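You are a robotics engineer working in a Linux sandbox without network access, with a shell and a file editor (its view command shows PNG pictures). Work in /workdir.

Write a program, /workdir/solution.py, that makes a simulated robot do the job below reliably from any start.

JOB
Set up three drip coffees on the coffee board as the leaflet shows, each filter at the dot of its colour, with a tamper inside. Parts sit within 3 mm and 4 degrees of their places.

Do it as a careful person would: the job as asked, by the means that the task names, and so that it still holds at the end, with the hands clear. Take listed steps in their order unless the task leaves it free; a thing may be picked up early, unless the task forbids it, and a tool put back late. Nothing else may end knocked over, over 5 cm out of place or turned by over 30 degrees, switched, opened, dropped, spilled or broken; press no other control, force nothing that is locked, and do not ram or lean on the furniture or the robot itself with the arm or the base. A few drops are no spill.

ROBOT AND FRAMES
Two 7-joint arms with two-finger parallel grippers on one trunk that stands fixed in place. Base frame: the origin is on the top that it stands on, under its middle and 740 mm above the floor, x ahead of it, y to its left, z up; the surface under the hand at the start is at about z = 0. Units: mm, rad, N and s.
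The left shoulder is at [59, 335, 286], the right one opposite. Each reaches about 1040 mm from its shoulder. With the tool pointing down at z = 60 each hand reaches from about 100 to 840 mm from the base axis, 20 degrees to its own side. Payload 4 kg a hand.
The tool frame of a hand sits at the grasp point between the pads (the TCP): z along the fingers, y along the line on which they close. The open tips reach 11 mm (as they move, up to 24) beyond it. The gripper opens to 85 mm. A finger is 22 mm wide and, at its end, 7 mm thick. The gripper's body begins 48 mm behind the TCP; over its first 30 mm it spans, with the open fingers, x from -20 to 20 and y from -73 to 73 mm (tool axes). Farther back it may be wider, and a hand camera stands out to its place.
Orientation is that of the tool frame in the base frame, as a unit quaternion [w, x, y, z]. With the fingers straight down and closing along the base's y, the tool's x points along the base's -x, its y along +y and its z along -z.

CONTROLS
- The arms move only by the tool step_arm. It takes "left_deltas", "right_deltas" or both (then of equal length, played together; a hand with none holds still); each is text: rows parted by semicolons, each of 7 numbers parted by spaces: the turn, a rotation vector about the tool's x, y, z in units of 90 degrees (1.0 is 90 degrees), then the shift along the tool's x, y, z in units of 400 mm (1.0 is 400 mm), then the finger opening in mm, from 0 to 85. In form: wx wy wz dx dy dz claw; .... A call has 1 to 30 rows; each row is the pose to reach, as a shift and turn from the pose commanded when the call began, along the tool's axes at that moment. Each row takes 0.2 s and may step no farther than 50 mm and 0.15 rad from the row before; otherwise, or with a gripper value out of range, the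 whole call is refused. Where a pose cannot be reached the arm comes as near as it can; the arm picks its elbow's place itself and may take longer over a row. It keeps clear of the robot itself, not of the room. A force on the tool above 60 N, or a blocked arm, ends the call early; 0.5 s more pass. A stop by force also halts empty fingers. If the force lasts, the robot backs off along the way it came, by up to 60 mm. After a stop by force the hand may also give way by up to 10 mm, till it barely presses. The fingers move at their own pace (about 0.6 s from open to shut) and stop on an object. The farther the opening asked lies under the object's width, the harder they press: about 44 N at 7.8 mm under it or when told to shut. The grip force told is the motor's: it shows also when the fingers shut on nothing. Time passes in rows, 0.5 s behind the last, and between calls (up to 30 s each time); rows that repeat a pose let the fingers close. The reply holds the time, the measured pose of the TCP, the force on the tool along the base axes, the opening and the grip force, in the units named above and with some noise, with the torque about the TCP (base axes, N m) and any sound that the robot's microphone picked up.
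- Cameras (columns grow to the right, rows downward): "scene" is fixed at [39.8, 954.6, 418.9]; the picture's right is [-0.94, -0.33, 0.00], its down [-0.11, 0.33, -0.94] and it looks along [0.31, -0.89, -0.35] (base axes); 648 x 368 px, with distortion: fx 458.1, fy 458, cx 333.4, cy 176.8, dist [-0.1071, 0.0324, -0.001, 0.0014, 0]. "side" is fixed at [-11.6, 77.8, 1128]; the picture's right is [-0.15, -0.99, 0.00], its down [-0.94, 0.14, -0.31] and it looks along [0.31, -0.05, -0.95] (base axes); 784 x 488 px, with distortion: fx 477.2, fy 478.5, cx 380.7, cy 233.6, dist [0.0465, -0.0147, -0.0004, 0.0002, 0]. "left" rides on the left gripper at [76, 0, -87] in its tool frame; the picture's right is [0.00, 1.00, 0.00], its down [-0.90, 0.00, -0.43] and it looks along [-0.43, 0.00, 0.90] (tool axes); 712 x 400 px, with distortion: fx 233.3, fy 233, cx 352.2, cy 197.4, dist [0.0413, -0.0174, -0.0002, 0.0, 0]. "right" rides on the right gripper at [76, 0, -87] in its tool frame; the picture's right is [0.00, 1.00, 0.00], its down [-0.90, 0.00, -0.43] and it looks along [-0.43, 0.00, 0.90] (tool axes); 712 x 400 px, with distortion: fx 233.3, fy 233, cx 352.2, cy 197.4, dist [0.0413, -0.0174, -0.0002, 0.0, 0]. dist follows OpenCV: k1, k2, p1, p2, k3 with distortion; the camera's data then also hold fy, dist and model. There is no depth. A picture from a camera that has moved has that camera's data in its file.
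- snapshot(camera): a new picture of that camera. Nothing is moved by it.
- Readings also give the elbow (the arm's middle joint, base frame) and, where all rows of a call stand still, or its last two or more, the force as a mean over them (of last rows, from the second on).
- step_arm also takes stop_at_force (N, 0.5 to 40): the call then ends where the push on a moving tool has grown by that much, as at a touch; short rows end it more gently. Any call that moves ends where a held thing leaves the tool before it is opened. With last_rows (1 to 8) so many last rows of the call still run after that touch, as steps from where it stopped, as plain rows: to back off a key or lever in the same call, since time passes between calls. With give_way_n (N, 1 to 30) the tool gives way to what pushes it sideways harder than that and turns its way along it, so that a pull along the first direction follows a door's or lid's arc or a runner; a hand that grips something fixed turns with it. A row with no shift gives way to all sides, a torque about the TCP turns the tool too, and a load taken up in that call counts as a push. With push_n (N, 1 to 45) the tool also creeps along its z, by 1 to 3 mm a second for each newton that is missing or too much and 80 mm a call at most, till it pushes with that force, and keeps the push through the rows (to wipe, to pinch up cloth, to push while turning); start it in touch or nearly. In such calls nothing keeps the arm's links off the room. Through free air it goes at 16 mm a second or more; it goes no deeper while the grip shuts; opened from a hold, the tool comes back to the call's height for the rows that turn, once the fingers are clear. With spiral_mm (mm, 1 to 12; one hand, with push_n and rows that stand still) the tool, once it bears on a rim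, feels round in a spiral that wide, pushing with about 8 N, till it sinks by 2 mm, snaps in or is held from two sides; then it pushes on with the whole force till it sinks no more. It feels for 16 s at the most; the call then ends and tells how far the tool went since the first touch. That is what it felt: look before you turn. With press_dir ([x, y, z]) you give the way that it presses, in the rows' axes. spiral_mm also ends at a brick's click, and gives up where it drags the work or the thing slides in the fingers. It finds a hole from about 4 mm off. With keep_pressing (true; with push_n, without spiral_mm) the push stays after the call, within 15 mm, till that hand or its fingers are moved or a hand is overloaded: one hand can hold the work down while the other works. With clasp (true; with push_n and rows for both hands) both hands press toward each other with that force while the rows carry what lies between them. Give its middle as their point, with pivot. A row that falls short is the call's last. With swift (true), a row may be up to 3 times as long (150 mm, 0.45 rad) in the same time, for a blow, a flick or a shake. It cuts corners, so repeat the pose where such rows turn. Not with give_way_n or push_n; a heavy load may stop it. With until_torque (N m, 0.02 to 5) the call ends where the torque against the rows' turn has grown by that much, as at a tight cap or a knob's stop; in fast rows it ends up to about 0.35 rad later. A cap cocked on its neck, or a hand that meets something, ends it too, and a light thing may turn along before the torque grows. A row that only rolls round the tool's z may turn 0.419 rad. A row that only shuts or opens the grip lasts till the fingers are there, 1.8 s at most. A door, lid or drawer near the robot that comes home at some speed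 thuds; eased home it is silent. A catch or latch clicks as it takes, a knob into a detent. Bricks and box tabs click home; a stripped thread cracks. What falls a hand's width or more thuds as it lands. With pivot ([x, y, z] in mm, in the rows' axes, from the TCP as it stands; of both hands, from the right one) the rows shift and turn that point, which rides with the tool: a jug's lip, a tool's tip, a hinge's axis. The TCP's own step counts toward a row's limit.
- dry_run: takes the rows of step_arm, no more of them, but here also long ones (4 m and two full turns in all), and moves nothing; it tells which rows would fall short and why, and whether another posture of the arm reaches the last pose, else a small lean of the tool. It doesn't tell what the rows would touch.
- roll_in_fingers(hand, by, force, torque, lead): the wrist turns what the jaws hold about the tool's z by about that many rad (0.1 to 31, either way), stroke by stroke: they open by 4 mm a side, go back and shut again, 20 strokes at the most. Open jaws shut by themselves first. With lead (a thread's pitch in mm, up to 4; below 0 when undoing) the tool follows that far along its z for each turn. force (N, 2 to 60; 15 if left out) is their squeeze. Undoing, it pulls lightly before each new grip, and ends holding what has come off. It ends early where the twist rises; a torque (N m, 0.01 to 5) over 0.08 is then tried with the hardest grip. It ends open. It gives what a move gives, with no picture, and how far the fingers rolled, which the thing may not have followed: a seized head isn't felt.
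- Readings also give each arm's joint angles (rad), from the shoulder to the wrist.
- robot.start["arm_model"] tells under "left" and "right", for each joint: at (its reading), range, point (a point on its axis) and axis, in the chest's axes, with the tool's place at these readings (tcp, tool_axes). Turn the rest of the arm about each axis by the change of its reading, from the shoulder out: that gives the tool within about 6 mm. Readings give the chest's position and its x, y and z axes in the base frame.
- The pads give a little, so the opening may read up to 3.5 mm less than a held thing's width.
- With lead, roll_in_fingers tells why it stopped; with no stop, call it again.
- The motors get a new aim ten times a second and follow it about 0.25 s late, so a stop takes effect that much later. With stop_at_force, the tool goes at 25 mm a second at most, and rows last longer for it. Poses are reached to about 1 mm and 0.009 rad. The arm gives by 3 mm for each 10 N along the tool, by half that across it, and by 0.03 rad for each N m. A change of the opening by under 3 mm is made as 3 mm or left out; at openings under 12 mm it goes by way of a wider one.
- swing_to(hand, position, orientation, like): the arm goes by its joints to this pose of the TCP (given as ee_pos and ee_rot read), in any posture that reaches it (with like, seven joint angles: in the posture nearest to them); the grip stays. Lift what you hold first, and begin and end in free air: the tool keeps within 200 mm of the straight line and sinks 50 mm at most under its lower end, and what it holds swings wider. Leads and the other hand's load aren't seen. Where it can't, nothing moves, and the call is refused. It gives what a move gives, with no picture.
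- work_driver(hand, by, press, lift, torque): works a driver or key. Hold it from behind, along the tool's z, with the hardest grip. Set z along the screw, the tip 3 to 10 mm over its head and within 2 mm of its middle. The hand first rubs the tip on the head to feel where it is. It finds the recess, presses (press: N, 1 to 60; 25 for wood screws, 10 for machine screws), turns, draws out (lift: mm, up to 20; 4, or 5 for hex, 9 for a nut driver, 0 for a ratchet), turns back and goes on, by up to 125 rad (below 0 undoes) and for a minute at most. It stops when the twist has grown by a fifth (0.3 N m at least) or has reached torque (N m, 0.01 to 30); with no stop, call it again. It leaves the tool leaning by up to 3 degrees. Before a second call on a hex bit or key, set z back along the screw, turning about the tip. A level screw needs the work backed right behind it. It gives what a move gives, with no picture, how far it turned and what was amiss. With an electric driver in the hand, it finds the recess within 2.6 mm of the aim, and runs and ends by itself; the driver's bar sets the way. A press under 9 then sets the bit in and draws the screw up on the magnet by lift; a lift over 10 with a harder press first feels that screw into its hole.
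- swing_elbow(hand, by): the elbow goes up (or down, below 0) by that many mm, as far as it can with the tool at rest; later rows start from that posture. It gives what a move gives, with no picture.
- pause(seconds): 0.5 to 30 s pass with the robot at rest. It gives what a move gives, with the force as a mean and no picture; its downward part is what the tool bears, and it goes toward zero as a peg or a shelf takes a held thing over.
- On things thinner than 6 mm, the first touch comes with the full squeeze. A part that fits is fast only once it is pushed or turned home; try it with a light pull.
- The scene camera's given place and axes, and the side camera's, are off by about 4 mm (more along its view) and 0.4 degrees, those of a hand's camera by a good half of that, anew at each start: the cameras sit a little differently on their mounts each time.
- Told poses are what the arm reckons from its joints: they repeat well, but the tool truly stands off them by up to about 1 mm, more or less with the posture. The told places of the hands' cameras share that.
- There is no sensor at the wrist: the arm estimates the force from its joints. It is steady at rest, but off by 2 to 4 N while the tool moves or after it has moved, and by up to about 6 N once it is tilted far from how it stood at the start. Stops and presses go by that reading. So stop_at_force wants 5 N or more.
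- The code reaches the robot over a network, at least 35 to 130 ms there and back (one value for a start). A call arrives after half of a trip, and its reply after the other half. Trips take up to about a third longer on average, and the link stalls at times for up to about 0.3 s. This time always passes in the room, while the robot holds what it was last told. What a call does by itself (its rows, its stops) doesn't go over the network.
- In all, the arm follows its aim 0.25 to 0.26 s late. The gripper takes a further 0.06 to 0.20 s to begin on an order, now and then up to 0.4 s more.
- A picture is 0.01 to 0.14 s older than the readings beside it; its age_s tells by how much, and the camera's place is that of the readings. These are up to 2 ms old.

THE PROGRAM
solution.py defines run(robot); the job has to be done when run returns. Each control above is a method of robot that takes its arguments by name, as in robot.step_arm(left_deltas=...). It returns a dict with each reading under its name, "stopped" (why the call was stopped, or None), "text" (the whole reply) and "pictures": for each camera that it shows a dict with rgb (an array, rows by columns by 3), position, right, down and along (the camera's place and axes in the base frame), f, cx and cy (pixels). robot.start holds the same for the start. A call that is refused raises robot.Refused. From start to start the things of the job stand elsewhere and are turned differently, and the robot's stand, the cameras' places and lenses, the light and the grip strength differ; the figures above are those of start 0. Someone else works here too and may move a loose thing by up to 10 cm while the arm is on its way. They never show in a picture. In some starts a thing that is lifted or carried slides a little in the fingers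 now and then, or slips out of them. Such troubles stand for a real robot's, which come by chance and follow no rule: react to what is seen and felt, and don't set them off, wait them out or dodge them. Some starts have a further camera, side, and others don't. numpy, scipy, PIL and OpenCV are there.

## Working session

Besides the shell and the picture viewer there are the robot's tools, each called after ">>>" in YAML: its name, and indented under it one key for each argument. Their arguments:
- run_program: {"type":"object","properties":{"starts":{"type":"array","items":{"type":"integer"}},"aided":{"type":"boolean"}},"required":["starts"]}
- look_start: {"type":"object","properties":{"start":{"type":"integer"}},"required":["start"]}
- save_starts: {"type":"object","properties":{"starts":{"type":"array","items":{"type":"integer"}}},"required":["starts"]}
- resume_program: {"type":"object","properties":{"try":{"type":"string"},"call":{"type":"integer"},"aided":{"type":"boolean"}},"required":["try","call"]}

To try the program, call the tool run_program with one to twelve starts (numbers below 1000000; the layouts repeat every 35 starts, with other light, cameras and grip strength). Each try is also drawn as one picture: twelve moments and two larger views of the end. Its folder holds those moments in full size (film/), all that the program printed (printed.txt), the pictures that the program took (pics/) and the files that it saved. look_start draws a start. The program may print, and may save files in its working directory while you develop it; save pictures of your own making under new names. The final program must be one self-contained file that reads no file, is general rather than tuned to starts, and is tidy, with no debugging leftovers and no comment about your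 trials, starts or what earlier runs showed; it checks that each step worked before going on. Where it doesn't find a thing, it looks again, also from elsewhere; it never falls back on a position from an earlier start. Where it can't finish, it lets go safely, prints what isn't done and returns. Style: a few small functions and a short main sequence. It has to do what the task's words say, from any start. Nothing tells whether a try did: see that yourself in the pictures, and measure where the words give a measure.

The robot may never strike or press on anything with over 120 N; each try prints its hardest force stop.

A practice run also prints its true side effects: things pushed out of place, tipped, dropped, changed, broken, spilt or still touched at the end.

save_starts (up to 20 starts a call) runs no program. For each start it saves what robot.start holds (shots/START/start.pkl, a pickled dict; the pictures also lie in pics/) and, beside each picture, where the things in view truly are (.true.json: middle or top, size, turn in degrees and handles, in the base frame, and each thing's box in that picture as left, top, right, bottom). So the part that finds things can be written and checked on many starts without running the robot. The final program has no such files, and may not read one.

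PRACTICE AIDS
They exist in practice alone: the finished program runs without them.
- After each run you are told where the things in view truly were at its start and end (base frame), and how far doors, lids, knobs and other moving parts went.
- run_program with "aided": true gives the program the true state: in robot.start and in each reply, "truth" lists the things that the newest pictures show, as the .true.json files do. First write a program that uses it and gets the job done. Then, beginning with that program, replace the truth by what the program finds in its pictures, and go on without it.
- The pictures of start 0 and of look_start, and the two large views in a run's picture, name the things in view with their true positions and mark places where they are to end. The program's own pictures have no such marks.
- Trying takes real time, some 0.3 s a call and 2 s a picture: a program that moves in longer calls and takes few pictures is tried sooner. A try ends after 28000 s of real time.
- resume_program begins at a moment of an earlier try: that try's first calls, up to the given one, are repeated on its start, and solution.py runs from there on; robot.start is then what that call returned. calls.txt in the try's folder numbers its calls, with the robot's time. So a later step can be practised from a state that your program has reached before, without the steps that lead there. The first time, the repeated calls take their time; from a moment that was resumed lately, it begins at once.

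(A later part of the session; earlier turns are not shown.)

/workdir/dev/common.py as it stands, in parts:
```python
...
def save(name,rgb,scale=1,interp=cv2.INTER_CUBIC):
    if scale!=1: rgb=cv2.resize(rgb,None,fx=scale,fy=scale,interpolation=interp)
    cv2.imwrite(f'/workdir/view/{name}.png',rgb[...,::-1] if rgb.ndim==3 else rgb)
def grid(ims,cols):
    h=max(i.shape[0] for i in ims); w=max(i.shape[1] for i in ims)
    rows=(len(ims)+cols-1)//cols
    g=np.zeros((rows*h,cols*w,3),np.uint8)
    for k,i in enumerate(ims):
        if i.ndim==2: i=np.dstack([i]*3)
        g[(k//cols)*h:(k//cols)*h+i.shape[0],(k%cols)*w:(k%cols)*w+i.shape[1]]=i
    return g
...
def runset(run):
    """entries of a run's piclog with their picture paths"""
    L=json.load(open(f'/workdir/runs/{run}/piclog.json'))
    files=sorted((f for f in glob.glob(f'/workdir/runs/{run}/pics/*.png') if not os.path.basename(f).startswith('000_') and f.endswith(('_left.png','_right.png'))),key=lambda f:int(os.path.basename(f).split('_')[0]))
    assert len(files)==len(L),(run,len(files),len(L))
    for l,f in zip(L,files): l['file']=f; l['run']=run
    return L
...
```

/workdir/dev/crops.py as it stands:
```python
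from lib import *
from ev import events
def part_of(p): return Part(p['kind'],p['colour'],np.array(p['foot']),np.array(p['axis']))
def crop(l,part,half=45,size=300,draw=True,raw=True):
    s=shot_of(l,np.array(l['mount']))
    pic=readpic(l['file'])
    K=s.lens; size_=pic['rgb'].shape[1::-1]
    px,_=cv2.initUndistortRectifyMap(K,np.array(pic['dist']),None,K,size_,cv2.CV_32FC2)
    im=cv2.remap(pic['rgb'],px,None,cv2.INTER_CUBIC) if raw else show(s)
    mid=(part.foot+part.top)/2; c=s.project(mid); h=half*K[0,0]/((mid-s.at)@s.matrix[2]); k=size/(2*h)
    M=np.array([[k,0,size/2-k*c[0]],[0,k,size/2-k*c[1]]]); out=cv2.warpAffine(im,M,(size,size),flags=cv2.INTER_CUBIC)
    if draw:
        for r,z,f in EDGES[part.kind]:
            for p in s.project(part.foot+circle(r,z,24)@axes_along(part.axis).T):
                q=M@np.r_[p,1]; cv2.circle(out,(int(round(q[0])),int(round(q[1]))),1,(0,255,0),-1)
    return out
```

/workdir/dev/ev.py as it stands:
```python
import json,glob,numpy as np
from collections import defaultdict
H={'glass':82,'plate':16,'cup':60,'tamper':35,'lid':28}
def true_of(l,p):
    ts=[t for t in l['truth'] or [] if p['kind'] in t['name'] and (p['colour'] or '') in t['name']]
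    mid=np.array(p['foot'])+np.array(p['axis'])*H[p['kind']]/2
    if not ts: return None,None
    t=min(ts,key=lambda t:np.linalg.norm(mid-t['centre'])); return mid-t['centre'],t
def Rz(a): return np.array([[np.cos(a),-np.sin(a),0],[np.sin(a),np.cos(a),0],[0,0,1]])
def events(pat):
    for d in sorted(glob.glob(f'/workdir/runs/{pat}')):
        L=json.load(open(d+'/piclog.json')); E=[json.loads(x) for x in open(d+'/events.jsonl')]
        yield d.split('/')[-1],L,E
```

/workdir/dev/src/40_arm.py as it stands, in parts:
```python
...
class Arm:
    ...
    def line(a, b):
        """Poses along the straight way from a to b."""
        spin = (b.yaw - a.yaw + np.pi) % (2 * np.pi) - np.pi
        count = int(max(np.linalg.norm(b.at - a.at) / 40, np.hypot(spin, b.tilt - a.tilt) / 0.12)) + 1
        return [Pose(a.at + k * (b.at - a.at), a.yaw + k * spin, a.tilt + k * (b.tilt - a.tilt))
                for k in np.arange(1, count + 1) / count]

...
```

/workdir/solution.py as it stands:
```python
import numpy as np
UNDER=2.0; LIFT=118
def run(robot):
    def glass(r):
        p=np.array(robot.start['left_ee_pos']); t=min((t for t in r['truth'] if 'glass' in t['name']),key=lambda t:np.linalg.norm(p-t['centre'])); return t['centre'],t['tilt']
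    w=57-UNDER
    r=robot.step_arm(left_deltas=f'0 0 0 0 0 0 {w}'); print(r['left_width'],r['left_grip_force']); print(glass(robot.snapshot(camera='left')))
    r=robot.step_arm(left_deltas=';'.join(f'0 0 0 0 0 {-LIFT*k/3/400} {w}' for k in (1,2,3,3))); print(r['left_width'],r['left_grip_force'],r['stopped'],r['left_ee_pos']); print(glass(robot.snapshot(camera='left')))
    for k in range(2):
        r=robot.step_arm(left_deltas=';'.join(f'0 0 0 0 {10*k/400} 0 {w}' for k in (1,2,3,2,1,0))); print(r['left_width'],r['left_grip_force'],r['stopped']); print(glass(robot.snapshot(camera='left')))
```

```bash
cd /workdir/dev; export OMP_NUM_THREADS=1 OPENBLAS_NUM_THREADS=1; cat t_creep.py t_trace.py; python3 t_creep.py 011_start7 011_start11 011_start16 2>&1 | cut -c1-250 | head -120
```

```text
import sys,json,glob,numpy as np
for run in sys.argv[1:]:
    L=json.load(open(f'/workdir/runs/{run}/piclog.json'))
    b=[t for l in L for t in l['truth'] if t['name']=='coffee board'][0]['centre']
    for col,y in {'red':108,'blue':0,'gold':-108}.items():
        nom=np.array([b[0]+6,b[1]+y]); out=[]; last=None
        for i,l in enumerate(L):
            d={}
            for k,z in (('plate',100),('cup',126)):
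                for t in l['truth']:
                    if k in t['name'] and np.linalg.norm(t['centre'][:2]-nom)<20 and abs(t['centre'][2]-z)<1.5: d[k]=(*(t['centre'][:2]-nom).astype(int).tolist(),t['yaw'])
            if 'cup' in d and 'plate' in d and d!=last:
                here=l['info'] and np.linalg.norm(np.array(l['info']['foot'][:2])-nom)<30
                out.append(f"t{l['t']:.0f}{'*'+l['tag'][0]+l['info']['kind'][0] if here else ''} p{d['plate']} c{d['cup']}".replace(', ',',').replace('.0','')); last=d
        print(run[4:],col,' | '.join(out[:7]))
import sys,json,numpy as np
run,col=sys.argv[1:3]; lim=int(sys.argv[3]) if len(sys.argv)>3 else 40
L=json.load(open(f'/workdir/runs/{run}/piclog.json'))
b=[t for l in L for t in l['truth'] if t['name']=='coffee board'][0]['centre']
nom=np.array([b[0]+6,b[1]+{'red':108,'blue':0,'gold':-108}[col]])
n=0
for i,l in enumerate(L):
    if not l['info'] or np.linalg.norm(np.array(l['info']['foot'][:2])-nom)>30 or l['info']['kind'] in ('glass','plate'): continue
    s=''
    for k in ('glass','plate','cup','tamper','lid'):
        for t in l['truth']:
            if k in t['name'] and np.linalg.norm(t['centre'][:2]-nom)<20: s+=f" {k}({t['centre'][0]-nom[0]:.0f},{t['centre'][1]-nom[1]:.0f})"+(f"t{t['tilt']}" if t['tilt'] else '')
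    A=np.array(l['axes'])
    print(i,l['tag'],l['info']['kind'],l['hand'][0],f"yaw{np.arctan2(-A[0,1],A[1,1]):.1f} tilt{np.arctan2(A[2,0],-A[2,2]):.1f}",s); n+=1
    if n>=lim: break
start7 red t312*cc p(1,0,150) c(0,-1,-108) | t405*ct p(1,1,150) c(0,0,-108) | t515*cl p(1,1,150) c(1,1,-107)
start7 blue t337*cc p(0,0,80) c(0,0,35) | t435*ct p(0,0,80) c(0,1,35) | t443*ft p(0,0,80) c(-1,1,35) | t449*ft p(-1,1,80) c(-1,1,35) | t455*ft p(-1,1,80) c(-1,2,35) | t461*ft p(-2,1,81) c(-2,2,36) | t470 p(-2,0,80) c(-2,1,35)
start7 gold t360*cc p(1,0,-49) c(0,0,-102) | t735*cl p(1,-1,-49) c(0,-1,-102)
start11 red t384*cc p(1,-1,-128) c(-1,-1,-172) | t470*ct p(0,0,-129) c(2,1,-173) | t583*cl p(2,0,-129) c(4,1,-173) | t600*cl p(2,0,-129) c(5,1,-173) | t636*cl p(2,0,-129) c(4,1,-173) | t643*gl p(2,0,-129) c(4,0,-173) | t654*cl p(2,0,-129) c(5,0,-173)
start11 blue t410*cc p(1,0,-104) c(0,0,-158) | t522*ct p(1,1,-104) c(0,0,-158) | t769*cl p(1,0,-104) c(0,0,-159)
start11 gold t435*cc p(0,-1,-98) c(1,0,-108) | t548*ct p(1,0,-98) c(2,0,-108)
start16 red t353*cc p(1,0,-164) c(-1,-1,-116) | t425*ct p(1,0,-164) c(-1,0,-116) | t557*cl p(1,0,-164) c(0,0,-116)
start16 blue t377*cc p(0,1,-158) c(1,0,25) | t480*ct p(0,1,-158) c(0,0,25)
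start16 gold t401*cc p(1,-2,-51) c(-1,-1,7) | t534*ct p(1,-1,-52) c(-1,1,7) | t605*cl p(2,0,-52) c(1,2,6) | t612*gl p(2,1,-52) c(1,3,6) | t642*cl p(2,1,-52) c(2,4,7) | t649*gl p(1,2,-52) c(1,4,7) | t652 p(1,1,-52) c(1,4,7)
```

```bash
cd /workdir/dev; export OMP_NUM_THREADS=1 OPENBLAS_NUM_THREADS=1; cat t_err.py refit.py; python3 t_err.py '01[01]_*' 2>&1 | cut -c1-200 | head -90
```

```text
from ev import *
import sys
np.set_printoptions(suppress=True,precision=2,linewidth=200,sign=' ',floatmode='fixed')
S=defaultdict(list)
for run,L,E in events(sys.argv[1]):
    for e in E:
        if e[0]=='vs': tag,p,arm=e[2:5]
        elif e[0]=='held': tag,p,arm='held',e[3],e[4]
        else: continue
        err,t=true_of(L[e[1]],p)
        if err is None or np.linalg.norm(err)>6 or t['tilt']>3: continue
        if tag in('far','near','grip') and p['foot'][2]>5: continue
        tl=0 if abs(arm['tilt'])<0.1 else np.sign(arm['tilt'])
        S[p['kind'],tag,tl].append(np.r_[err@Rz(arm['yaw']),p['score']])
for k in H:
    for tag in ('near','grip','held','below','check'):
        s=''
        for tl in (-1,0,1):
            v=np.array(S[k,tag,tl])
            if len(v)>2: s+=f" |{tl:+d} n{len(v):3d} m{v.mean(0)[:3 if tag=='held' else 2]} sd{v.std(0)[:2]}"
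        if s: print(f'{k:6s} {tag:5s}',s)
import lib
from crops import *
from ev import true_of, Rz
from collections import defaultdict
np.set_printoptions(suppress=True,precision=2,linewidth=200,sign=' ',floatmode='fixed')
def cases(kind,pat='011*',cap=14):
    out=[]; 
    for run,L,E in events(pat):
        L=runset(run); cnt=defaultdict(int); grip=None
        for e in E:
            tag,p,arm=(e[2],e[3],e[4]) if e[0]=='vs' else (L[e[1]]['tag'],e[2],e[4]) if e[0]=='held' else (None,None,None)
            if tag not in('near','grip','view','hover','check','below') or p['kind']!=kind: continue
            if tag in('near','grip') and p['foot'][2]>5: continue
            err,t=true_of(L[e[1]],p)
            if err is None or np.linalg.norm(err)>7 or t['tilt']>3: continue
            cnt[tag]+=1
            if cnt[tag]>4: continue
            l=L[e[1]]; s=shot_of(l,np.array(l['mount'])); s.tints=s.marks=None
            out.append(dict(run=run,tag=tag,part=part_of(p),arm=arm,shot=s,true=np.array(t['centre'],float),l=l))
    return out
def evaluate(C,fit=None):
    S=defaultdict(list)
    for c in C:
        held=c['tag'] in('view','hover'); a=c['arm']
        m=(fit or (lambda c:measure(c['shot'],c['part'],[6,1.5,12,0.15],a['yaw'],[1.5,1,0.3,40]) if held else measure(c['shot'],c['part'],[4,4,0,0])))(c)
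        e=((m.foot+m.top)/2-c['true'])@Rz(a['yaw']); tl=0 if abs(a['tilt'])<0.1 else int(np.sign(a['tilt']))
        S['held' if held else c['tag'],tl].append(np.r_[e,np.degrees(m.axis@Rz(a['yaw'])[:,0]),Rings(c['shot'],m.foot[None],axes_along(m.axis)[None]).outline(m.kind)[0]])
    for tag in ('near','grip','held','below','check'):
        s=''
        for tl in (-1,0,1):
            v=np.array(S[tag,tl])
            if len(v)>2: s+=f" |{tl:+d} n{len(v):2d} x {v[:,0].mean():+.2f}±{v[:,0].std():.2f}"+(f" z {v[:,2].mean():+.2f}±{v[:,2].std():.2f} a {v[:,3].mean():+.1f}±{v[:,3].std():.1f}" if tag=='held' else '')+f" s{v[:,4].mean():.3f}"
        if s: print(f'   {tag:5s}',s)
Traceback (most recent call last):
  File "/workdir/dev/t_err.py", line 5, in <module>
    for run,L,E in events(sys.argv[1]):
                   ~~~~~~^^^^^^^^^^^^^
  File "/workdir/dev/ev.py", line 12, in events
    L=json.load(open(d+'/piclog.json')); E=[json.loads(x) for x in open(d+'/events.jsonl')]
                                                                   ~~~~^^^^^^^^^^^^^^^^^^^
FileNotFoundError: [Errno 2] No such file or directory: '/workdir/runs/010_start13/events.jsonl'
```

```bash
cd /workdir/dev; export OMP_NUM_THREADS=1 OPENBLAS_NUM_THREADS=1; python3 t_err.py '011_*' 2>&1 | cut -c1-200 | head -90; grep -n -A14 "plan tamper" ../runs/011_start11/printed.txt | cut -c1-170 | head -40;  grep -n -A14 "plan red lid" ../runs/011_start11/printed.txt | cut -c1-170 | head -40; grep -n -A14 "plan gold lid" ../runs/011_start16/printed.txt | cut -c1-170 | head -30
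```

```text
glass  near   |+0 n 27 m[ 0.03 -0.24] sd[ 0.55  0.67] |+1 n  3 m[ 0.16 -0.58] sd[ 0.30  0.32]
glass  grip   |+0 n 27 m[ 0.09 -0.21] sd[ 0.51  0.61] |+1 n  3 m[-0.28 -0.31] sd[ 0.36  0.24]
glass  held   |+0 n 50 m[-0.01 -0.17 -0.03] sd[ 0.48  0.53] |+1 n  6 m[-0.03 -0.31 -0.45] sd[ 0.74  0.17]
glass  below  |-1 n  6 m[ 0.42  0.29] sd[ 0.29  0.67] |+0 n 25 m[ 0.15 -0.11] sd[ 0.61  0.58] |+1 n  4 m[-0.12  0.05] sd[ 0.62  0.54]
glass  check  |+0 n 28 m[ 0.13 -0.14] sd[ 0.39  0.64]
plate  near   |-1 n  6 m[-0.33  0.27] sd[ 0.84  0.64] |+0 n 18 m[-0.43 -0.16] sd[ 0.64  0.68] |+1 n  4 m[-0.20 -1.02] sd[ 0.49  0.40]
plate  grip   |-1 n  6 m[-0.07  0.47] sd[ 0.74  0.62] |+0 n 18 m[-0.14 -0.18] sd[ 0.48  0.70] |+1 n  4 m[ 0.32 -0.91] sd[ 0.84  0.32]
plate  held   |-1 n 12 m[ 1.18  0.15 -0.25] sd[ 1.04  0.58] |+0 n 38 m[-0.04 -0.16 -0.26] sd[ 0.67  0.63] |+1 n  8 m[ 0.60 -0.25 -0.82] sd[ 0.69  0.30]
plate  below  |-1 n  6 m[ 0.28 -0.01] sd[ 0.79  0.70] |+0 n 27 m[-0.12  0.02] sd[ 0.53  0.51] |+1 n  3 m[-0.18 -0.50] sd[ 1.19  0.31]
plate  check  |+0 n 31 m[ 0.01 -0.07] sd[ 0.62  0.49]
cup    near   |-1 n  6 m[ 0.43 -0.42] sd[ 0.70  0.46] |+0 n 18 m[ 0.13  0.03] sd[ 0.88  0.49] |+1 n  3 m[-0.48 -0.15] sd[ 0.66  0.59]
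cup    grip   |-1 n  6 m[ 0.52 -0.40] sd[ 0.94  0.66] |+0 n 18 m[ 0.04 -0.08] sd[ 0.69  0.53] |+1 n  3 m[-0.75 -0.00] sd[ 0.71  0.39]
cup    held   |-1 n 12 m[-0.08  0.10  0.09] sd[ 0.47  0.70] |+0 n 54 m[ 0.11  0.23 -0.13] sd[ 0.57  0.55] |+1 n  6 m[-0.69 -0.59  0.25] sd[ 0.75  0.40]
cup    below  |-1 n 15 m[ 0.46  0.44] sd[ 0.50  0.81] |+0 n 61 m[ 0.24  0.08] sd[ 0.81  0.52] |+1 n 15 m[-0.35  0.21] sd[ 0.77  0.37]
cup    check  |+0 n 35 m[ 0.05 -0.10] sd[ 0.47  0.58]
tamper near   |+0 n 23 m[-0.33 -0.01] sd[ 0.89  0.63] |+1 n  7 m[-1.26  0.12] sd[ 0.81  0.69]
tamper grip   |+0 n 23 m[-0.24  0.07] sd[ 0.63  0.66] |+1 n  7 m[-0.75 -0.23] sd[ 0.87  0.68]
tamper held   |+0 n 44 m[-0.62  0.25 -0.02] sd[ 0.63  0.65] |+1 n 20 m[-1.19  0.08  1.64] sd[ 0.77  0.52]
tamper check  |+0 n 26 m[-1.18  0.20] sd[ 0.98  0.61]
lid    near   |-1 n  6 m[ 0.18 -0.37] sd[ 1.08  0.61] |+0 n 15 m[-0.21  0.08] sd[ 0.57  0.45] |+1 n  6 m[-0.77  0.22] sd[ 0.31  0.87]
lid    grip   |-1 n  6 m[ 0.82 -0.02] sd[ 1.06  0.69] |+0 n 15 m[-0.39  0.26] sd[ 0.62  0.64] |+1 n  6 m[-0.97  0.28] sd[ 0.44  0.69]
lid    held   |-1 n 30 m[ 0.05  0.14  0.09] sd[ 0.81  0.57] |+0 n 82 m[-0.34  0.26 -0.18] sd[ 0.59  0.49] |+1 n 12 m[-0.64  0.37  0.08] sd[ 0.73  0.37]
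lid    check  |+0 n 58 m[-0.30  0.16] sd[ 0.51  0.54]
110:t435.0 plan tamper [496 -296 0] ('right', '[440.33 -0.07 48.83 0.52 0.21]') 2.13
111-  far tamper score 0.66 err [-0.3 -0.0 -0.5] tilt 0
112-  near tamper score 0.74 err [-2.1 0.6 -0.5] tilt 0
113-  grip tamper score 0.99 err [-0.7 0.3 -0.5] tilt 1 w 12.9 in tool [-7.5 0.5 48.8]
114-  held SLID [-0.3 0.3 -4.7] lean -0.2 score 0.97 err [-0.7 -0.6 1.5] tilt 0 tool tilt 0.21
115-  below red cup score 1.00 err [0.5 0.2 0.0] tilt 0 off [-0.8 0.2]
116-  held  [0.1 0.4 -0.5] lean -0.2 score 1.00 err [-1.3 0.3 0.7] tilt 0 tool tilt 0.21
117-  over tamper [0.9 -0.2 42.3]
118-  seated tamper [0.7 0.4 1.7]
119-  check tamper score 1.00 err [-0.2 0.4 -0.5] tilt 0 off [0.2 0.6]
120:t470.0 plan tamper [240 -333 0] None inf
121:t470.0 plan tamper [240 -333 0] ('right', '[185.91 0.05 49.04 0.75 0.42]') 1.78
122:t470.0 plan tamper [480 -130 0] ('right', '[465.14 -0.44 47.49 0.52 0.00]') 0.94
123:t470.0 plan tamper [240 -333 0] ('right', '[185.91 0.05 49.04 0.75 0.42]') 1.78
124-  far tamper score 0.84 err [-0.6 -1.0 -0.5] tilt 0
125-  near tamper score 0.76 err [-0.9 -0.2 -0.5] tilt 0
126-  grip tamper score 0.94 err [-1.4 0.0 -0.5] tilt 0 w 12.9 in tool [-12.0 1.0 48.1]
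127-  held  [0.3 0.1 1.1] lean -0.7 score 0.95 err [-1.5 -0.6 -0.1] tilt 0 tool tilt 0.42
128-  held SLID [0.8 1.5 -1.1] lean -1.2 score 1.00 err [-0.6 0.9 -1.8] tilt 0 tool tilt 0.42
129-  over tamper [0.5 -0.4 42.7]
130-  seated tamper [0.6 0.5 -1.4]
131:t497.4 plan tamper [480 -130 0] ('right', '[465.14 -0.44 47.49 0.52 0.00]') 0.94
132-  far tamper score 0.85 err [1.5 0.4 -0.5] tilt 0
133-  near tamper score 0.70 err [-0.3 0.0 -0.5] tilt 0
134-  grip tamper score 0.92 err [-0.2 0.6 -0.5] tilt 1 w 12.9 in tool [0.4 0.7 47.8]
135-  held  [-1.1 0.3 0.7] lean 1.8 score 0.90 err [-0.2 0.1 0.4] tilt 0 tool tilt -0.00
136-  below blue cup score 1.00 err [-0.2 -0.2 0.0] tilt 0 off [-0.6 -0.0]
137-  held  [-0.9 0.4 1.1] lean 1.5 score 0.92 err [-0.8 0.3 0.1] tilt 0 tool tilt -0.00
138-  over tamper [-0.1 0.4 41.6]
139-  seated tamper [0.3 0.2 -0.5]
140-  check tamper score 0.99 err [-0.3 0.4 -0.5] tilt 0 off [-0.8 0.7]
141:t521.6 plan tamper [546 -408 0] ('right', '[492.50 0.16 47.49 0.52 0.00]') 1.0
142-  far tamper score 0.72 err [0.5 0.0 -0.5] tilt 0
143-  near tamper score 0.79 err [-0.9 -0.3 -0.5] tilt 0
144-  grip tamper score 0.91 err [-0.7 -0.3 -0.5] tilt 0 w 12.9 in tool [0.1 -0.0 47.0]
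145-  held  [-0.5 0.5 0.6] lean 0.9 score 0.92 err [-0.7 -0.0 0.7] tilt 0 tool tilt -0.00
146-  below gold cup score 1.00 err [-0.1 -0.7 0.0] tilt 0 off [-0.3 0.2]
147-  held SLID [-1.2 0.3 1.0] lean 1.8 score 0.91 err [-0.4 0.1 0.1] tilt 0 tool tilt -0.00
148-  over tamper [-0.4 0.2 42.8]
149-  seated tamper [0.5 0.7 0.6]
151:t548.1 plan red lid [483 121 0] ('left', '[471.41 -0.46 39.47 3.40 0.00]') 1.45
152-  far red lid score 0.85 err [-1.3 -0.4 0.0] tilt 0
153-  near red lid score 0.91 err [-0.1 -0.0 0.0] tilt 0
154-  grip red lid score 1.00 err [-1.0 0.3 0.0] tilt 0 w 15.0 in tool [0.9 0.6 39.7]
155-  held  [0.3 -0.6 0.0] lean -0.3 score 1.00 err [-0.3 -0.1 -0.1] tilt 0 tool tilt -0.00
156-  below red cup score 1.00 err [1.6 -0.5 0.0] tilt 0 off [4.2 2.3]
157-  held  [0.1 -0.3 0.4] lean -0.2 score 1.00 err [0.1 -0.1 -0.1] tilt 0 tool tilt -0.00
158-  over red lid [0.2 -0.1 9.3]
159-  seated red lid [0.3 -0.0 -0.3]
160-  check red lid score 0.88 err [0.5 0.0 0.0] tilt 0 off [4.0 1.0]
161:t583.2 plan red lid [348 209 150] ('left', '[312.69 -0.40 189.47 0.52 0.00]') 0.64
162-  far red lid score 0.00 err [0.8 -0.3 0.0] tilt 0
163-  near red lid score 0.00 err [0.5 -0.3 0.0] tilt 0
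164-  grip red lid score 0.90 err [-0.2 0.0 0.0] tilt 0 w 15.0 in tool [-0.6 -0.6 39.2]
165-  held  [0.1 -0.5 -0.7] lean -0.1 score 1.00 err [-0.3 -0.5 -0.4] tilt 0 tool tilt 0.00
166-  below red cup score 1.00 err [1.6 -0.3 0.0] tilt 0 off [5.6 1.7]
167-  held  [0.1 -0.5 -0.4] lean -0.2 score 0.98 err [0.1 0.3 -0.5] tilt 0 tool tilt 0.00
168-  over red lid [-0.1 -0.4 9.8]
169-  seated red lid [0.1 -0.8 0.1]
170-  check red lid score 0.96 err [-0.6 -0.3 0.0] tilt 0 off [5.1 0.8]
171:t600.5 plan red lid [349 209 150] ('left', '[313.65 -0.40 189.47 0.52 0.00]') 0.64
172-  far red lid score 0.00 err [-0.4 -0.4 0.0] tilt 0
173-  near red lid score 0.00 err [-0.4 -0.2 0.0] tilt 0
174-  grip red lid score 0.90 err [0.0 -0.1 0.0] tilt 0 w 15.0 in tool [0.2 -0.5 38.9]
175-  held  [0.0 -0.3 -0.3] lean -0.1 score 1.00 err [0.8 0.3 -0.2] tilt 0 tool tilt -0.00
176-  below red cup score 1.00 err [1.2 -0.2 0.0] tilt 0 off [6.3 1.9]
177-  held  [-0.1 -0.3 -0.9] lean -0.2 score 1.00 err [0.1 0.2 -0.8] tilt 0 tool tilt -0.00
178-  over red lid [0.1 0.1 10.3]
179-  seated red lid [0.2 -0.7 -0.0]
180-  check red lid score 0.97 err [0.3 -0.7 -0.0] tilt 0 off [4.9 0.7]
181:t618.1 plan red lid [349 208 150] ('left', '[313.73 -0.40 189.47 0.52 0.00]') 0.64
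182-  far red lid score 0.00 err [0.3 -0.7 -0.0] tilt 0
183-  near red lid score 0.00 err [0.4 -0.5 -0.0] tilt 0
184-  grip red lid score 0.90 err [0.7 -0.8 -0.0] tilt 0 w 15.0 in tool [-0.5 -0.5 39.7]
185-  held  [0.2 -0.5 -0.3] lean -0.2 score 1.00 err [0.6 0.0 -0.3] tilt 0 tool tilt 0.00
186-  below red cup score 1.00 err [1.4 -0.2 0.0] tilt 0 off [6.4 2.2]
187-  held  [0.0 -0.4 -0.6] lean -0.3 score 0.99 err [-0.0 0.1 -0.4] tilt 0 tool tilt 0.00
188-  over red lid [0.5 -0.4 10.3]
189-  seated red lid [0.5 -0.4 -0.1]
190-  check red lid score 0.98 err [-0.1 -0.5 -0.0] tilt 0 off [4.3 0.8]
183:t580.7 plan gold lid [362 -308 0] ('right', '[302.67 -0.07 39.47 0.52 0.00]') 0.62
184-  far gold lid score 0.84 err [-1.0 -0.1 0.0] tilt 0
185-  near gold lid score 0.92 err [-0.9 -0.1 0.0] tilt 0
186-  grip gold lid score 1.00 err [-0.8 0.7 0.0] tilt 1 w 14.8 in tool [0.9 0.5 39.8]
187-  held  [0.3 0.8 0.6] lean -0.2 score 1.00 err [-0.8 0.9 0.0] tilt 1 tool tilt -0.00
188-  below gold cup score 1.00 err [0.8 0.2 0.0] tilt 0 off [-0.2 1.3]
189-  held  [0.3 0.8 0.6] lean -0.3 score 0.97 err [-0.5 0.2 0.1] tilt 1 tool tilt -0.00
190-  over gold lid [-0.0 0.1 10.1]
191-  seated gold lid [-0.2 0.3 -0.6]
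192-  check gold lid score 0.89 err [-0.0 0.2 0.0] tilt 0 off [1.0 2.5]
193:t604.8 plan gold lid [345 -5 150] ('right', '[432.36 -0.85 189.47 0.52 0.00]') 0.9
194-  far gold lid score 0.00 err [-0.5 0.3 0.0] tilt 0
195-  near gold lid score 0.00 err [0.0 0.5 0.0] tilt 0
196-  grip gold lid score 0.89 err [-0.0 0.8 0.0] tilt 0 w 14.8 in tool [0.6 0.4 39.5]
197-  held  [-0.0 0.7 -0.1] lean -0.0 score 1.00 err [-0.1 0.5 0.5] tilt 0 tool tilt -0.00
198-  below gold cup score 1.00 err [-0.0 0.1 0.0] tilt 0 off [1.4 2.9]
199-  held  [0.0 0.5 0.1] lean -0.1 score 0.97 err [-0.6 0.2 -0.1] tilt 0 tool tilt -0.00
200-  over gold lid [-0.3 0.2 10.0]
201-  seated gold lid [-0.4 0.5 0.1]
202-  check gold lid score 0.91 err [-0.2 0.3 0.0] tilt 0 off [1.1 3.5]
203:t623.1 plan gold lid [345 -4 150] ('right', '[433.12 -0.85 189.47 0.52 0.00]') 0.9
204-  far gold lid score 0.00 err [-0.0 0.4 0.0] tilt 0
205-  near gold lid score 0.00 err [-0.1 0.1 0.0] tilt 0
206-  grip gold lid score 0.83 err [-0.3 0.4 0.0] tilt 0 w 14.8 in tool [-0.2 0.7 39.6]
207-  held  [0.1 1.0 -0.0] lean -0.2 score 0.97 err [0.1 1.1 0.1] tilt 0 tool tilt 0.00
208-  below gold cup score 1.00 err [0.5 0.6 0.0] tilt 0 off [2.0 3.4]
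209-  held  [-0.1 0.6 -0.1] lean -0.1 score 1.00 err [-0.2 0.5 0.2] tilt 0 tool tilt 0.00
210-  over gold lid [-0.2 0.1 9.4]
211-  seated gold lid [0.2 -0.0 0.3]
212-  check gold lid score 0.86 err [-0.2 1.1 0.0] tilt 0 off [1.9 4.4]
```

```bash
cd /workdir/dev; export OMP_NUM_THREADS=1 OPENBLAS_NUM_THREADS=1; cat > t_below.py <<'E'
from refit import *
ims=[];rows=[]
for run,L,E in events('011*'):
    L=runset(run); line=[]
    for e in E:
        if e[0]=='vs' and e[2]=='below' and e[3]['kind']=='cup':
            l=L[e[1]]; err,t=true_of(l,e[3]); a=e[4]; er=err@Rz(a['yaw'])
            line.append(f"{l['info']['kind'][0]}{a['hand'][0]}{a['tilt']:+.1f}:{er[0]:+.1f}")
            rows.append((er[0],run,l,e))
    print(run,' '.join(line))
rows.sort(key=lambda r:-abs(r[0]))
seen=set()
for r in rows:
    key=(r[1],r[3][3]['colour'])
    if key in seen: continue
    seen.add(key); print(r[1],r[0]); ims.append(crop(r[2],part_of(r[3][3]),half=42,size=400))
    if len(ims)==6: break
save('c',grid(ims,3))
E
python3 t_below.py
```

```text
011_start0 tr+0.2:+1.1 tr-0.0:+1.2 tr-0.0:+1.0 lr+0.0:+0.9 lr+0.0:+1.3 lr+0.2:+1.2
011_start10 tr-0.0:-0.3 lr+0.0:+0.5
011_start11 tr+0.2:+0.5 tr-0.0:-0.2 tr-0.0:-0.1 ll-0.0:+1.6 ll+0.0:+1.6 ll-0.0:+1.2 ll+0.0:+1.4 ll-0.0:+1.8 ll+0.0:+1.3 ll+0.0:+1.3 ll-0.0:+1.2 ll+0.0:+1.4 ll-0.0:+1.5 ll-0.2:+1.1 ll+0.0:+1.0
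011_start12 tl-0.0:-0.0 tr+0.0:+0.1 lr-0.0:+0.7 lr-0.4:+0.9
011_start15 tr+0.2:-1.1 tr+0.0:-0.8 tr+0.0:-0.7 ll-0.0:+0.4 ll-0.6:+1.1 lr+0.6:-1.4
011_start16 tl-0.0:+0.2 tr-0.0:-0.1 tr+0.0:+0.5 lr+0.2:+0.4 lr+0.0:+0.7 lr-0.0:+0.8 lr-0.0:-0.0 lr+0.0:+0.5 lr+0.0:+1.0 lr-0.0:+0.1 lr+0.0:+0.2 lr-0.0:+0.2 lr+0.0:+0.7 lr+0.0:+0.8 lr-0.0:+0.9
011_start17 tr+0.2:-0.4 tr+0.2:-0.9 tr+0.2:-0.9 tr+0.2:-0.8 tr+0.0:-0.4 lr+0.2:-0.7 lr-0.2:+0.1 lr-0.2:+0.8 lr-0.2:-0.2 lr-0.2:+0.1 lr-0.2:+0.3 lr-0.2:-0.3 lr-0.2:+0.7 lr-0.2:+0.6 lr-0.2:-0.2 ll-0.4:+0.1
011_start7 tr-0.0:-0.3 tr-0.0:-0.2 tr-0.0:-0.8 lr+0.2:-0.2 lr-0.0:-1.1 lr-0.0:-0.5 lr-0.0:-0.4 lr-0.0:-0.6 lr-0.0:-0.7 lr-0.0:-0.9 lr-0.0:-1.0 lr-0.0:-0.8 lr-0.0:-1.1 lr+0.0:-1.2 ll-0.2:+1.2
011_start8 tr+0.2:-0.7 tr-0.0:+0.1 tr-0.0:-0.3 lr-0.4:+0.7 lr+0.0:-0.1 lr-0.0:+0.5
011_start9 tr+0.2:-0.5 tr+0.0:-0.7 tr-0.0:-0.0 lr-0.0:-0.4 lr-0.0:-0.3 lr+0.2:-0.9
011_start11 1.8057367178247121
011_start15 -1.4379977862739708
011_start0 1.2591345931029492
011_start7 1.2230986362637914
011_start0 1.1955673803698565
011_start7 -1.1603225280395422
```

View /workdir/view/c.png

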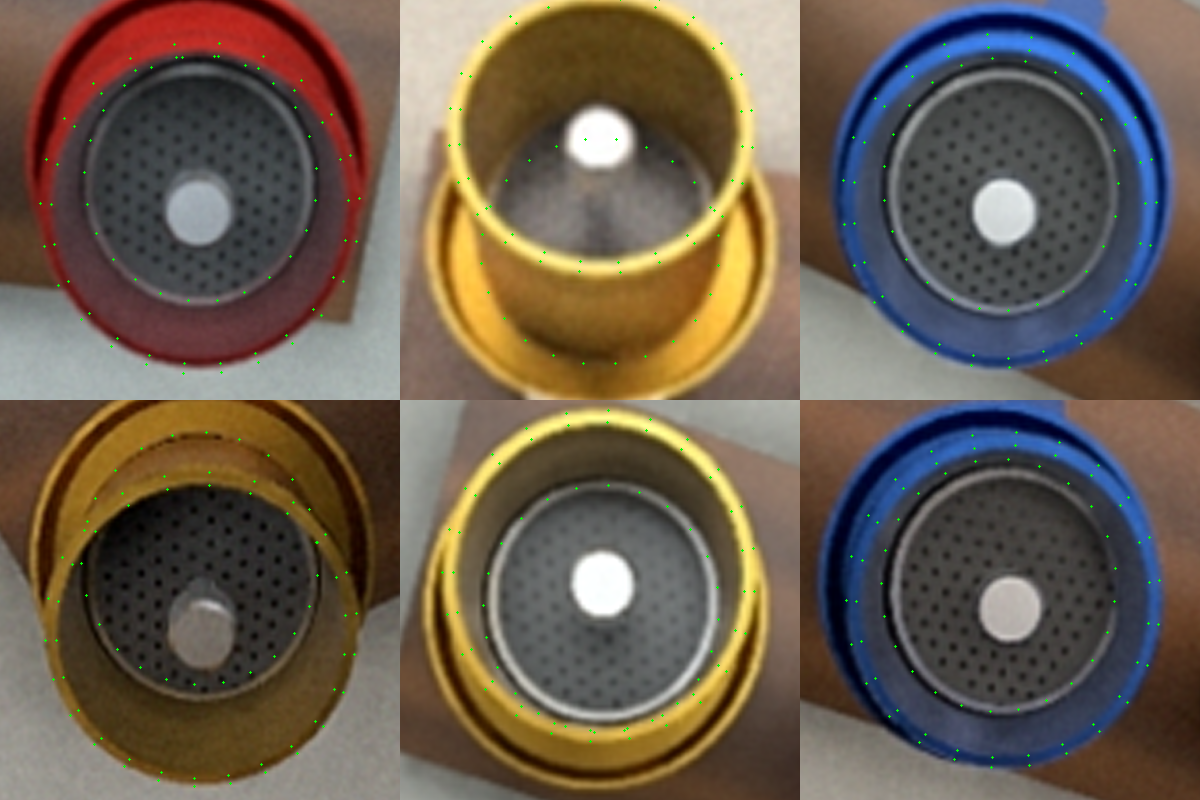

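```bash
cd /workdir/runs; ls 015_start10; head -20 015_start10/calls.txt | cut -c1-200; grep -n -m3 "47.000000" 011_start10/calls.txt | cut -c1-200;  grep -n -m5 "47.000000" 011_start17/calls.txt | cut -c1-200; sed -n 60,72p 011_start10/calls.txt | cut -c1-160
```

```text
calls.txt
film
film.png
pics
printed.txt
solution.py
1 4.6 s step_arm
2 6.2 s swing_to
3 9.8 s step_arm
4 14.7 s swing_to
5 15.8 s step_arm
6 15.9 s snapshot
7 18.5 s step_arm
8 18.6 s snapshot
9 20.6 s step_arm
10 20.7 s snapshot
11 22.9 s step_arm
12 22.9 s snapshot
13 25.4 s step_arm
14 25.4 s snapshot
15 27.0 s step_arm
16 27.1 s snapshot
17 29.3 s step_arm
18 29.4 s snapshot
19 34.9 s step_arm
20 36.2 s swing_to
60 101.7 s snapshot
61 105.6 s step_arm
62 105.6 s snapshot
63 109.5 s step_arm
64 109.5 s snapshot
65 129.6 s step_arm
66 129.6 s snapshot
67 131.5 s step_arm
68 131.6 s snapshot
69 133.3 s step_arm
70 135.1 s step_arm
71 136.1 s step_arm
72 136.2 s snapshot
```

```bash
cd /workdir; wc -l runs/015_start10/calls.txt; tail -12 runs/015_start10/calls.txt; sed -i 's/UNDER=2.0/UNDER=10.0/' solution.py
```

```text
78 runs/015_start10/calls.txt
67 131.5 s step_arm
68 131.6 s snapshot
69 133.3 s step_arm
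70 135.1 s step_arm
71 136.3 s step_arm
72 136.3 s snapshot
73 137.7 s step_arm
74 137.8 s snapshot
75 139.5 s step_arm
76 139.6 s snapshot
77 141.4 s step_arm
78 141.4 s snapshot
```

>>> resume_program:
  try: "011_start10"
  call: 70
  aided: true

```text
start 10: the program ran to its end; ended at 141 s after 8 calls; force stops 0; side effects: ph glass is still touched; picture: runs/017_start10/film.png
truly, at the start (base frame, mm): small coffee glass middle [185.0, -39.0, 41.0], turned -89.0 degrees; red drip plate middle [193.0, 79.0, 8.0], turned -155.0 degrees; red filter cup middle [437.0, -235.0, 30.0], turned -142.0 degrees; coffee tamper middle [319.0, -392.0, 18.0], turned 20.0 degrees; red filter lid middle [551.0, -313.0, 14.0], turned -12.0 degrees; small coffee glass middle [458.0, 32.0, 41.0], turned 174.0 degrees; blue drip plate middle [391.0, 411.0, 8.0], turned -37.0 degrees; blue filter cup middle [98.0, -150.0, 30.0], turned 163.0 degrees; coffee tamper middle [416.0, -345.0, 18.0], turned 128.0 degrees; blue filter lid middle [463.0, -79.0, 14.0], turned -73.0 degrees; small coffee glass middle [449.0, 271.0, 41.0], turned 62.0 degrees; gold drip plate middle [299.0, 266.0, 8.0], turned -138.0 degrees; gold filter cup middle [326.0, -269.0, 30.0], turned -93.0 degrees; coffee tamper middle [662.0, -334.0, 18.0], turned -11.0 degrees; gold filter lid middle [157.0, -311.0, 14.0], turned -163.0 degrees; leaflet middle [654.0, -3.0, 133.0], turned -94.0 degrees
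truly, at the end (base frame, mm): small coffee glass middle [185.0, -39.0, 41.0], turned -89.0 degrees; red drip plate middle [193.0, 79.0, 8.0], turned -155.0 degrees; red filter cup middle [437.0, -235.0, 30.0], turned -142.0 degrees; coffee tamper middle [319.0, -392.0, 18.0], turned 20.0 degrees; red filter lid middle [551.0, -313.0, 14.0], turned -12.0 degrees; small coffee glass middle [459.0, 32.0, 159.0], turned 174.0 degrees; blue drip plate middle [391.0, 411.0, 8.0], turned -37.0 degrees; blue filter cup middle [98.0, -150.0, 30.0], turned 163.0 degrees; coffee tamper middle [416.0, -345.0, 18.0], turned 128.0 degrees; blue filter lid middle [463.0, -79.0, 14.0], turned -73.0 degrees; small coffee glass middle [449.0, 271.0, 41.0], turned 62.0 degrees; gold drip plate middle [299.0, 266.0, 8.0], turned -138.0 degrees; gold filter cup middle [326.0, -269.0, 30.0], turned -93.0 degrees; coffee tamper middle [662.0, -334.0, 18.0], turned -11.0 degrees; gold filter lid middle [157.0, -311.0, 14.0], turned -163.0 degrees; leaflet middle [654.0, -3.0, 133.0], turned -94.0 degrees
57.0 27.8
([459.0, 32.0, 41.0], 0)
57.0 28.3 None [458.2, 32.4, 194.7]
([458.0, 32.0, 160.0], 0)
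57.0 28.1 None
([458.0, 32.0, 159.0], 0)
57.0 28.1 None
([459.0, 32.0, 159.0], 0)
```

```bash
cd /workdir/runs; grep -H "grip .* plate" 011*/printed.txt 010*/printed.txt 008*/printed.txt | cut -c1-150 | sed 's/.printed.txt//; s/score [0-9.]* //'; grep -A16 "plan red plate" 011_start12/printed.txt | head -24 | cut -c1-200
```

```text
011_start0:  grip red plate err [0.4 0.4 0.0] tilt 1 w 75.5 in tool [0.2 0.7 17.7]
011_start0:  grip blue plate err [-0.2 0.6 0.0] tilt 1 w 77.2 in tool [0.3 0.1 18.1]
011_start0:  grip gold plate err [0.3 1.0 0.0] tilt 1 w 77.2 in tool [4.7 1.2 19.7]
011_start10:  grip red plate err [-0.1 0.3 0.0] tilt 1 w 75.2 in tool [0.7 -0.5 17.1]
011_start10:  grip blue plate err [-1.6 -0.2 0.0] tilt 1 w 75.6 in tool [4.8 -1.1 19.3]
011_start11:  grip red plate err [-0.1 0.1 -1.0] tilt 1 w 75.5 in tool [-0.1 1.0 17.3]
011_start11:  grip blue plate err [-0.0 -0.7 -1.0] tilt 2 w 76.5 in tool [-0.4 -0.4 17.4]
011_start11:  grip gold plate err [0.3 1.1 -1.0] tilt 2 w 76.2 in tool [7.2 1.3 19.0]
011_start11:  grip gold plate err [1.4 -0.2 0.0] tilt 0 w 77.5 in tool [0.4 -0.2 17.0]
011_start12:  grip red plate err [-0.5 -0.1 -1.0] tilt 2 w 75.2 in tool [-0.3 -0.3 17.5]
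011_start12:  grip blue plate err [-0.8 -0.4 0.0] tilt 1 w 76.4 in tool [0.1 -0.8 17.5]
011_start12:  grip gold plate err [-0.4 0.2 0.0] tilt 1 w 75.2 in tool [4.4 0.7 19.8]
011_start15:  grip red plate err [0.8 -1.0 -1.0] tilt 2 w 76.5 in tool [-2.8 -0.9 18.8]
011_start15:  grip blue plate err [-0.7 0.6 0.0] tilt 1 w 76.8 in tool [-0.5 0.5 17.5]
011_start15:  grip gold plate err [-0.9 -0.6 0.0] tilt 0 w 77.6 in tool [-3.0 -0.2 19.3]
011_start15:  grip gold plate err [-0.3 -0.4 0.0] tilt 0 w 77.6 in tool [-0.0 -0.1 17.2]
011_start16:  grip red plate err [-1.0 0.2 0.0] tilt 0 w 76.9 in tool [-0.4 -0.1 17.2]
011_start16:  grip blue plate err [-0.7 -0.0 0.0] tilt 1 w 75.2 in tool [0.0 -0.4 17.0]
011_start16:  grip gold plate err [0.5 1.1 0.0] tilt 1 w 77.6 in tool [7.2 0.8 19.8]
011_start16:  grip gold plate err [-0.4 0.0 0.0] tilt 0 w 75.6 in tool [-0.5 0.4 17.1]
011_start17:  grip red plate err [-0.7 -1.3 0.0] tilt 1 w 76.8 in tool [-0.2 -0.5 17.4]
011_start17:  grip blue plate err [0.5 1.1 0.0] tilt 0 w 76.4 in tool [-0.3 0.1 17.1]
011_start7:  grip red plate err [0.3 -1.3 0.0] tilt 1 w 77.2 in tool [0.3 -0.8 17.8]
011_start7:  grip red plate err [0.6 -0.4 0.0] tilt 0 w 77.2 in tool [-0.4 -0.4 16.8]
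011_start7:  grip blue plate err [0.3 -1.1 0.0] tilt 1 w 77.2 in tool [0.4 -1.4 17.5]
011_start7:  grip gold plate err [1.3 -1.4 0.0] tilt 1 w 77.2 in tool [-3.4 -1.2 18.8]
011_start8:  grip red plate err [0.3 -0.4 0.0] tilt 0 w 76.4 in tool [-0.3 0.1 17.1]
011_start8:  grip blue plate err [0.6 0.5 0.0] tilt 1 w 75.7 in tool [0.1 0.4 16.5]
011_start8:  grip gold plate err [0.5 -0.4 0.0] tilt 0 w 75.2 in tool [5.1 -0.4 19.1]
011_start9:  grip red plate err [0.2 -0.9 0.0] tilt 1 w 77.2 in tool [-0.2 -0.5 17.0]
011_start9:  grip blue plate err [-0.2 -1.0 0.0] tilt 1 w 76.8 in tool [-0.0 -0.6 17.9]
011_start9:  grip gold plate err [0.1 -0.6 0.0] tilt 0 w 77.2 in tool [-3.6 -0.3 18.8]
010_start13:  grip red plate err [2.1 -0.6 0.0] tilt 1 w 76.2 in tool [4.3 -1.3 19.6]
010_start13:  grip blue plate err [-0.8 1.1 0.0] tilt 0 w 75.5 in tool [0.9 0.4 17.7]
010_start13:  grip gold plate err [-1.3 0.8 0.0] tilt 1 w 77.4 in tool [-3.2 0.5 18.8]
010_start14:  grip red plate err [-1.1 0.7 0.0] tilt 1 w 75.1 in tool [0.1 -0.4 17.4]
010_start14:  grip blue plate err [-0.5 0.5 0.0] tilt 1 w 77.6 in tool [0.3 -0.5 17.0]
010_start14:  grip gold plate err [3.1 1.3 0.0] tilt 1 w 77.2 in tool [4.0 0.7 19.1]
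010_start3:  grip red plate err [1.6 -0.8 0.0] tilt 1 w 77.2 in tool [6.4 -0.9 19.8]
010_start3:  grip blue plate err [0.6 0.1 0.0] tilt 1 w 77.5 in tool [-0.2 0.4 17.9]
010_start3:  grip gold plate err [-0.7 -0.5 0.0] tilt 1 w 77.5 in tool [0.1 -0.3 17.2]
010_start5:  grip red plate err [-0.6 -0.7 0.0] tilt 0 w 75.2 in tool [4.3 -0.1 19.4]
010_start5:  grip blue plate err [0.9 1.3 0.0] tilt 0 w 77.6 in tool [3.0 0.1 19.2]
010_start5:  grip gold plate err [0.3 0.6 0.0] tilt 1 w 76.0 in tool [-0.6 -0.6 17.1]
t243.3 plan red plate [311 192 0] ('left', '[286.99 -0.50 16.90 0.52 0.00]') 0.71
  far red plate score 0.88 err [-0.5 -0.4 0.0] tilt 0
  near red plate score 0.93 err [-0.6 -0.1 0.0] tilt 0
  grip red plate score 1.00 err [-0.5 -0.1 -1.0] tilt 2 w 75.2 in tool [-0.3 -0.3 17.5]
  held SLID [0.4 -0.3 -1.5] lean 0.2 score 0.65 err [0.1 0.4 -4.2] tilt 7 tool tilt 0.00
  below glass score 0.99 err [0.3 -0.0 0.0] tilt 0 off [0.2 -1.2]
  held SLID [0.1 0.5 2.8] lean -0.2 score 0.66 err [-0.0 1.8 -1.4] tilt 7 tool tilt -0.00
  over red plate [-0.2 0.3 10.2]
  seated red plate [0.9 0.1 2.7]
  held  [0.1 0.4 0.2] lean -0.2 score 0.57 err [0.1 1.1 -1.2] tilt 7 tool tilt 0.00
  below glass score 0.99 err [0.3 0.3 0.0] tilt 0 off [0.3 -0.9]
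  held SLID [0.2 0.7 1.7] lean -0.7 score 0.72 err [0.5 1.9 1.0] tilt 7 tool tilt 0.00
  over red plate [-0.3 0.2 9.7]
  seated red plate [0.7 0.3 4.2]
  held SLID [0.4 0.5 1.8] lean -3.2 score 0.76 err [0.7 1.0 1.7] tilt 7 tool tilt 0.01
  below glass score 0.99 err [-0.0 -0.1 0.0] tilt 0 off [-0.2 -1.1]
  held  [0.1 0.4 -0.2] lean 0.1 score 0.62 err [0.7 1.5 2.2] tilt 8 tool tilt 0.07
```

```bash
cd /workdir/dev; export OMP_NUM_THREADS=1 OPENBLAS_NUM_THREADS=1; cat > t_roll.py <<'E'
from ev import *
import sys
for run,L,E in events(sys.argv[1]):
    cur=None
    for e in E:
        if e[0]=='vs' and e[2]=='grip' and e[3]['kind']==sys.argv[2]:
            if cur: print(cur)
            err,t=true_of(L[e[1]],e[3]); cur=f"{run[4:]} {e[3]['colour']} tool{e[4]['tilt']:+.2f} w{L[e[1]]['width']} z{t['centre'][2]} t{t['tilt']}"; n=0
        elif e[0]=='held' and e[3]['kind']==sys.argv[2] and n<2:
            err,t=true_of(L[e[1]],e[3]); cur+=f" | w{L[e[1]]['width']} t{t['tilt']} s{e[3]['score']:.2f}"; n+=1
    print(cur)
E
python3 t_roll.py '011*' plate
```

```text
start0 red tool-0.00 w75.5 z8.0 t1 | w75.5 t1 s1.00 | w75.5 t1 s1.00
start0 blue tool-0.00 w77.2 z8.0 t1 | w77.2 t0 s1.00 | w77.2 t0 s1.00
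start0 gold tool-0.42 w77.2 z8.0 t1 | w77.2 t1 s0.67 | w77.2 t1 s0.71
start10 red tool-0.00 w75.2 z8.0 t1 | w75.2 t1 s1.00 | w75.2 t1 s1.00
start10 blue tool-0.42 w75.6 z8.0 t1 | w75.6 t1 s0.69 | w75.6 t1 s0.75
start11 red tool+0.00 w75.5 z9.0 t1 | w75.1 t5 s1.00 | w75.1 t5 s0.99
start11 blue tool+0.00 w76.5 z9.0 t2 | w76.5 t2 s1.00 | w76.5 t1 s1.00
start11 gold tool-0.60 w76.2 z9.0 t2 | w76.2 t2 s0.51 | w76.2 t2 s0.39
start11 gold tool+0.00 w77.5 z100.0 t0 | w77.5 t0 s0.97 | w77.5 t0 s0.83
start12 red tool+0.00 w75.2 z9.0 t2 | w74.5 t7 s0.65 | w74.5 t7 s0.66
start12 blue tool+0.00 w76.4 z8.0 t1 | w75.2 t1 s1.00 | w75.2 t1 s1.00
start12 gold tool-0.42 w75.2 z8.0 t1 | w75.2 t0 s0.83 | w75.2 t1 s0.77
start15 red tool+0.21 w76.5 z9.0 t2 | w76.5 t1 s1.00 | w76.5 t1 s1.00
start15 blue tool+0.00 w76.8 z8.0 t1 | w76.8 t1 s1.00 | w76.8 t1 s1.00
start15 gold tool+0.21 w77.6 z8.0 t0 | w77.6 t0 s0.98 | w77.6 t1 s1.00
start15 gold tool-0.00 w77.6 z100.0 t0 | w77.6 t0 s1.00 | w77.6 t0 s0.86
start16 red tool+0.00 w76.9 z8.0 t0 | w76.9 t1 s1.00 | w76.9 t0 s1.00
start16 blue tool+0.00 w75.2 z8.0 t1 | w75.2 t1 s1.00 | w75.2 t1 s1.00
start16 gold tool-0.59 w77.6 z8.0 t1 | w77.6 t1 s0.55 | w77.6 t1 s0.37
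start16 gold tool+0.00 w75.6 z100.0 t0 | w75.6 t0 s1.00 | w75.6 t0 s0.90
start17 red tool+0.00 w76.8 z8.0 t1 | w76.8 t1 s1.00 | w76.8 t1 s1.00
start17 blue tool-0.00 w76.4 z8.0 t0 | w76.4 t0 s1.00 | w76.4 t0 s1.00
start7 red tool-0.00 w77.2 z8.0 t1 | w77.2 t2 s1.00 | w77.2 t1 s1.00
start7 red tool-0.00 w77.2 z100.0 t0 | w77.2 t0 s1.00 | w77.2 t0 s1.00
start7 blue tool+0.00 w77.2 z8.0 t1 | w77.2 t2 s1.00 | w77.2 t1 s0.99
start7 gold tool+0.21 w77.2 z8.0 t1 | w77.2 t1 s1.00 | w77.2 t1 s0.99
start8 red tool-0.00 w76.4 z8.0 t0 | w74.8 t4 s0.90 | w74.8 t4 s0.89
start8 blue tool+0.00 w75.7 z8.0 t1 | w75.7 t1 s1.00 | w75.7 t1 s1.00
start8 gold tool-0.42 w75.2 z8.0 t0 | w75.2 t0 s0.76 | w75.2 t0 s0.76
start9 red tool+0.00 w77.2 z8.0 t1 | w77.2 t1 s1.00 | w77.2 t1 s1.00
start9 blue tool-0.00 w76.8 z8.0 t1 | w76.8 t1 s0.97 | w76.8 t1 s1.00
start9 gold tool+0.21 w77.2 z8.0 t0 | w77.2 t0 s0.98 | w77.2 t0 s1.00
```

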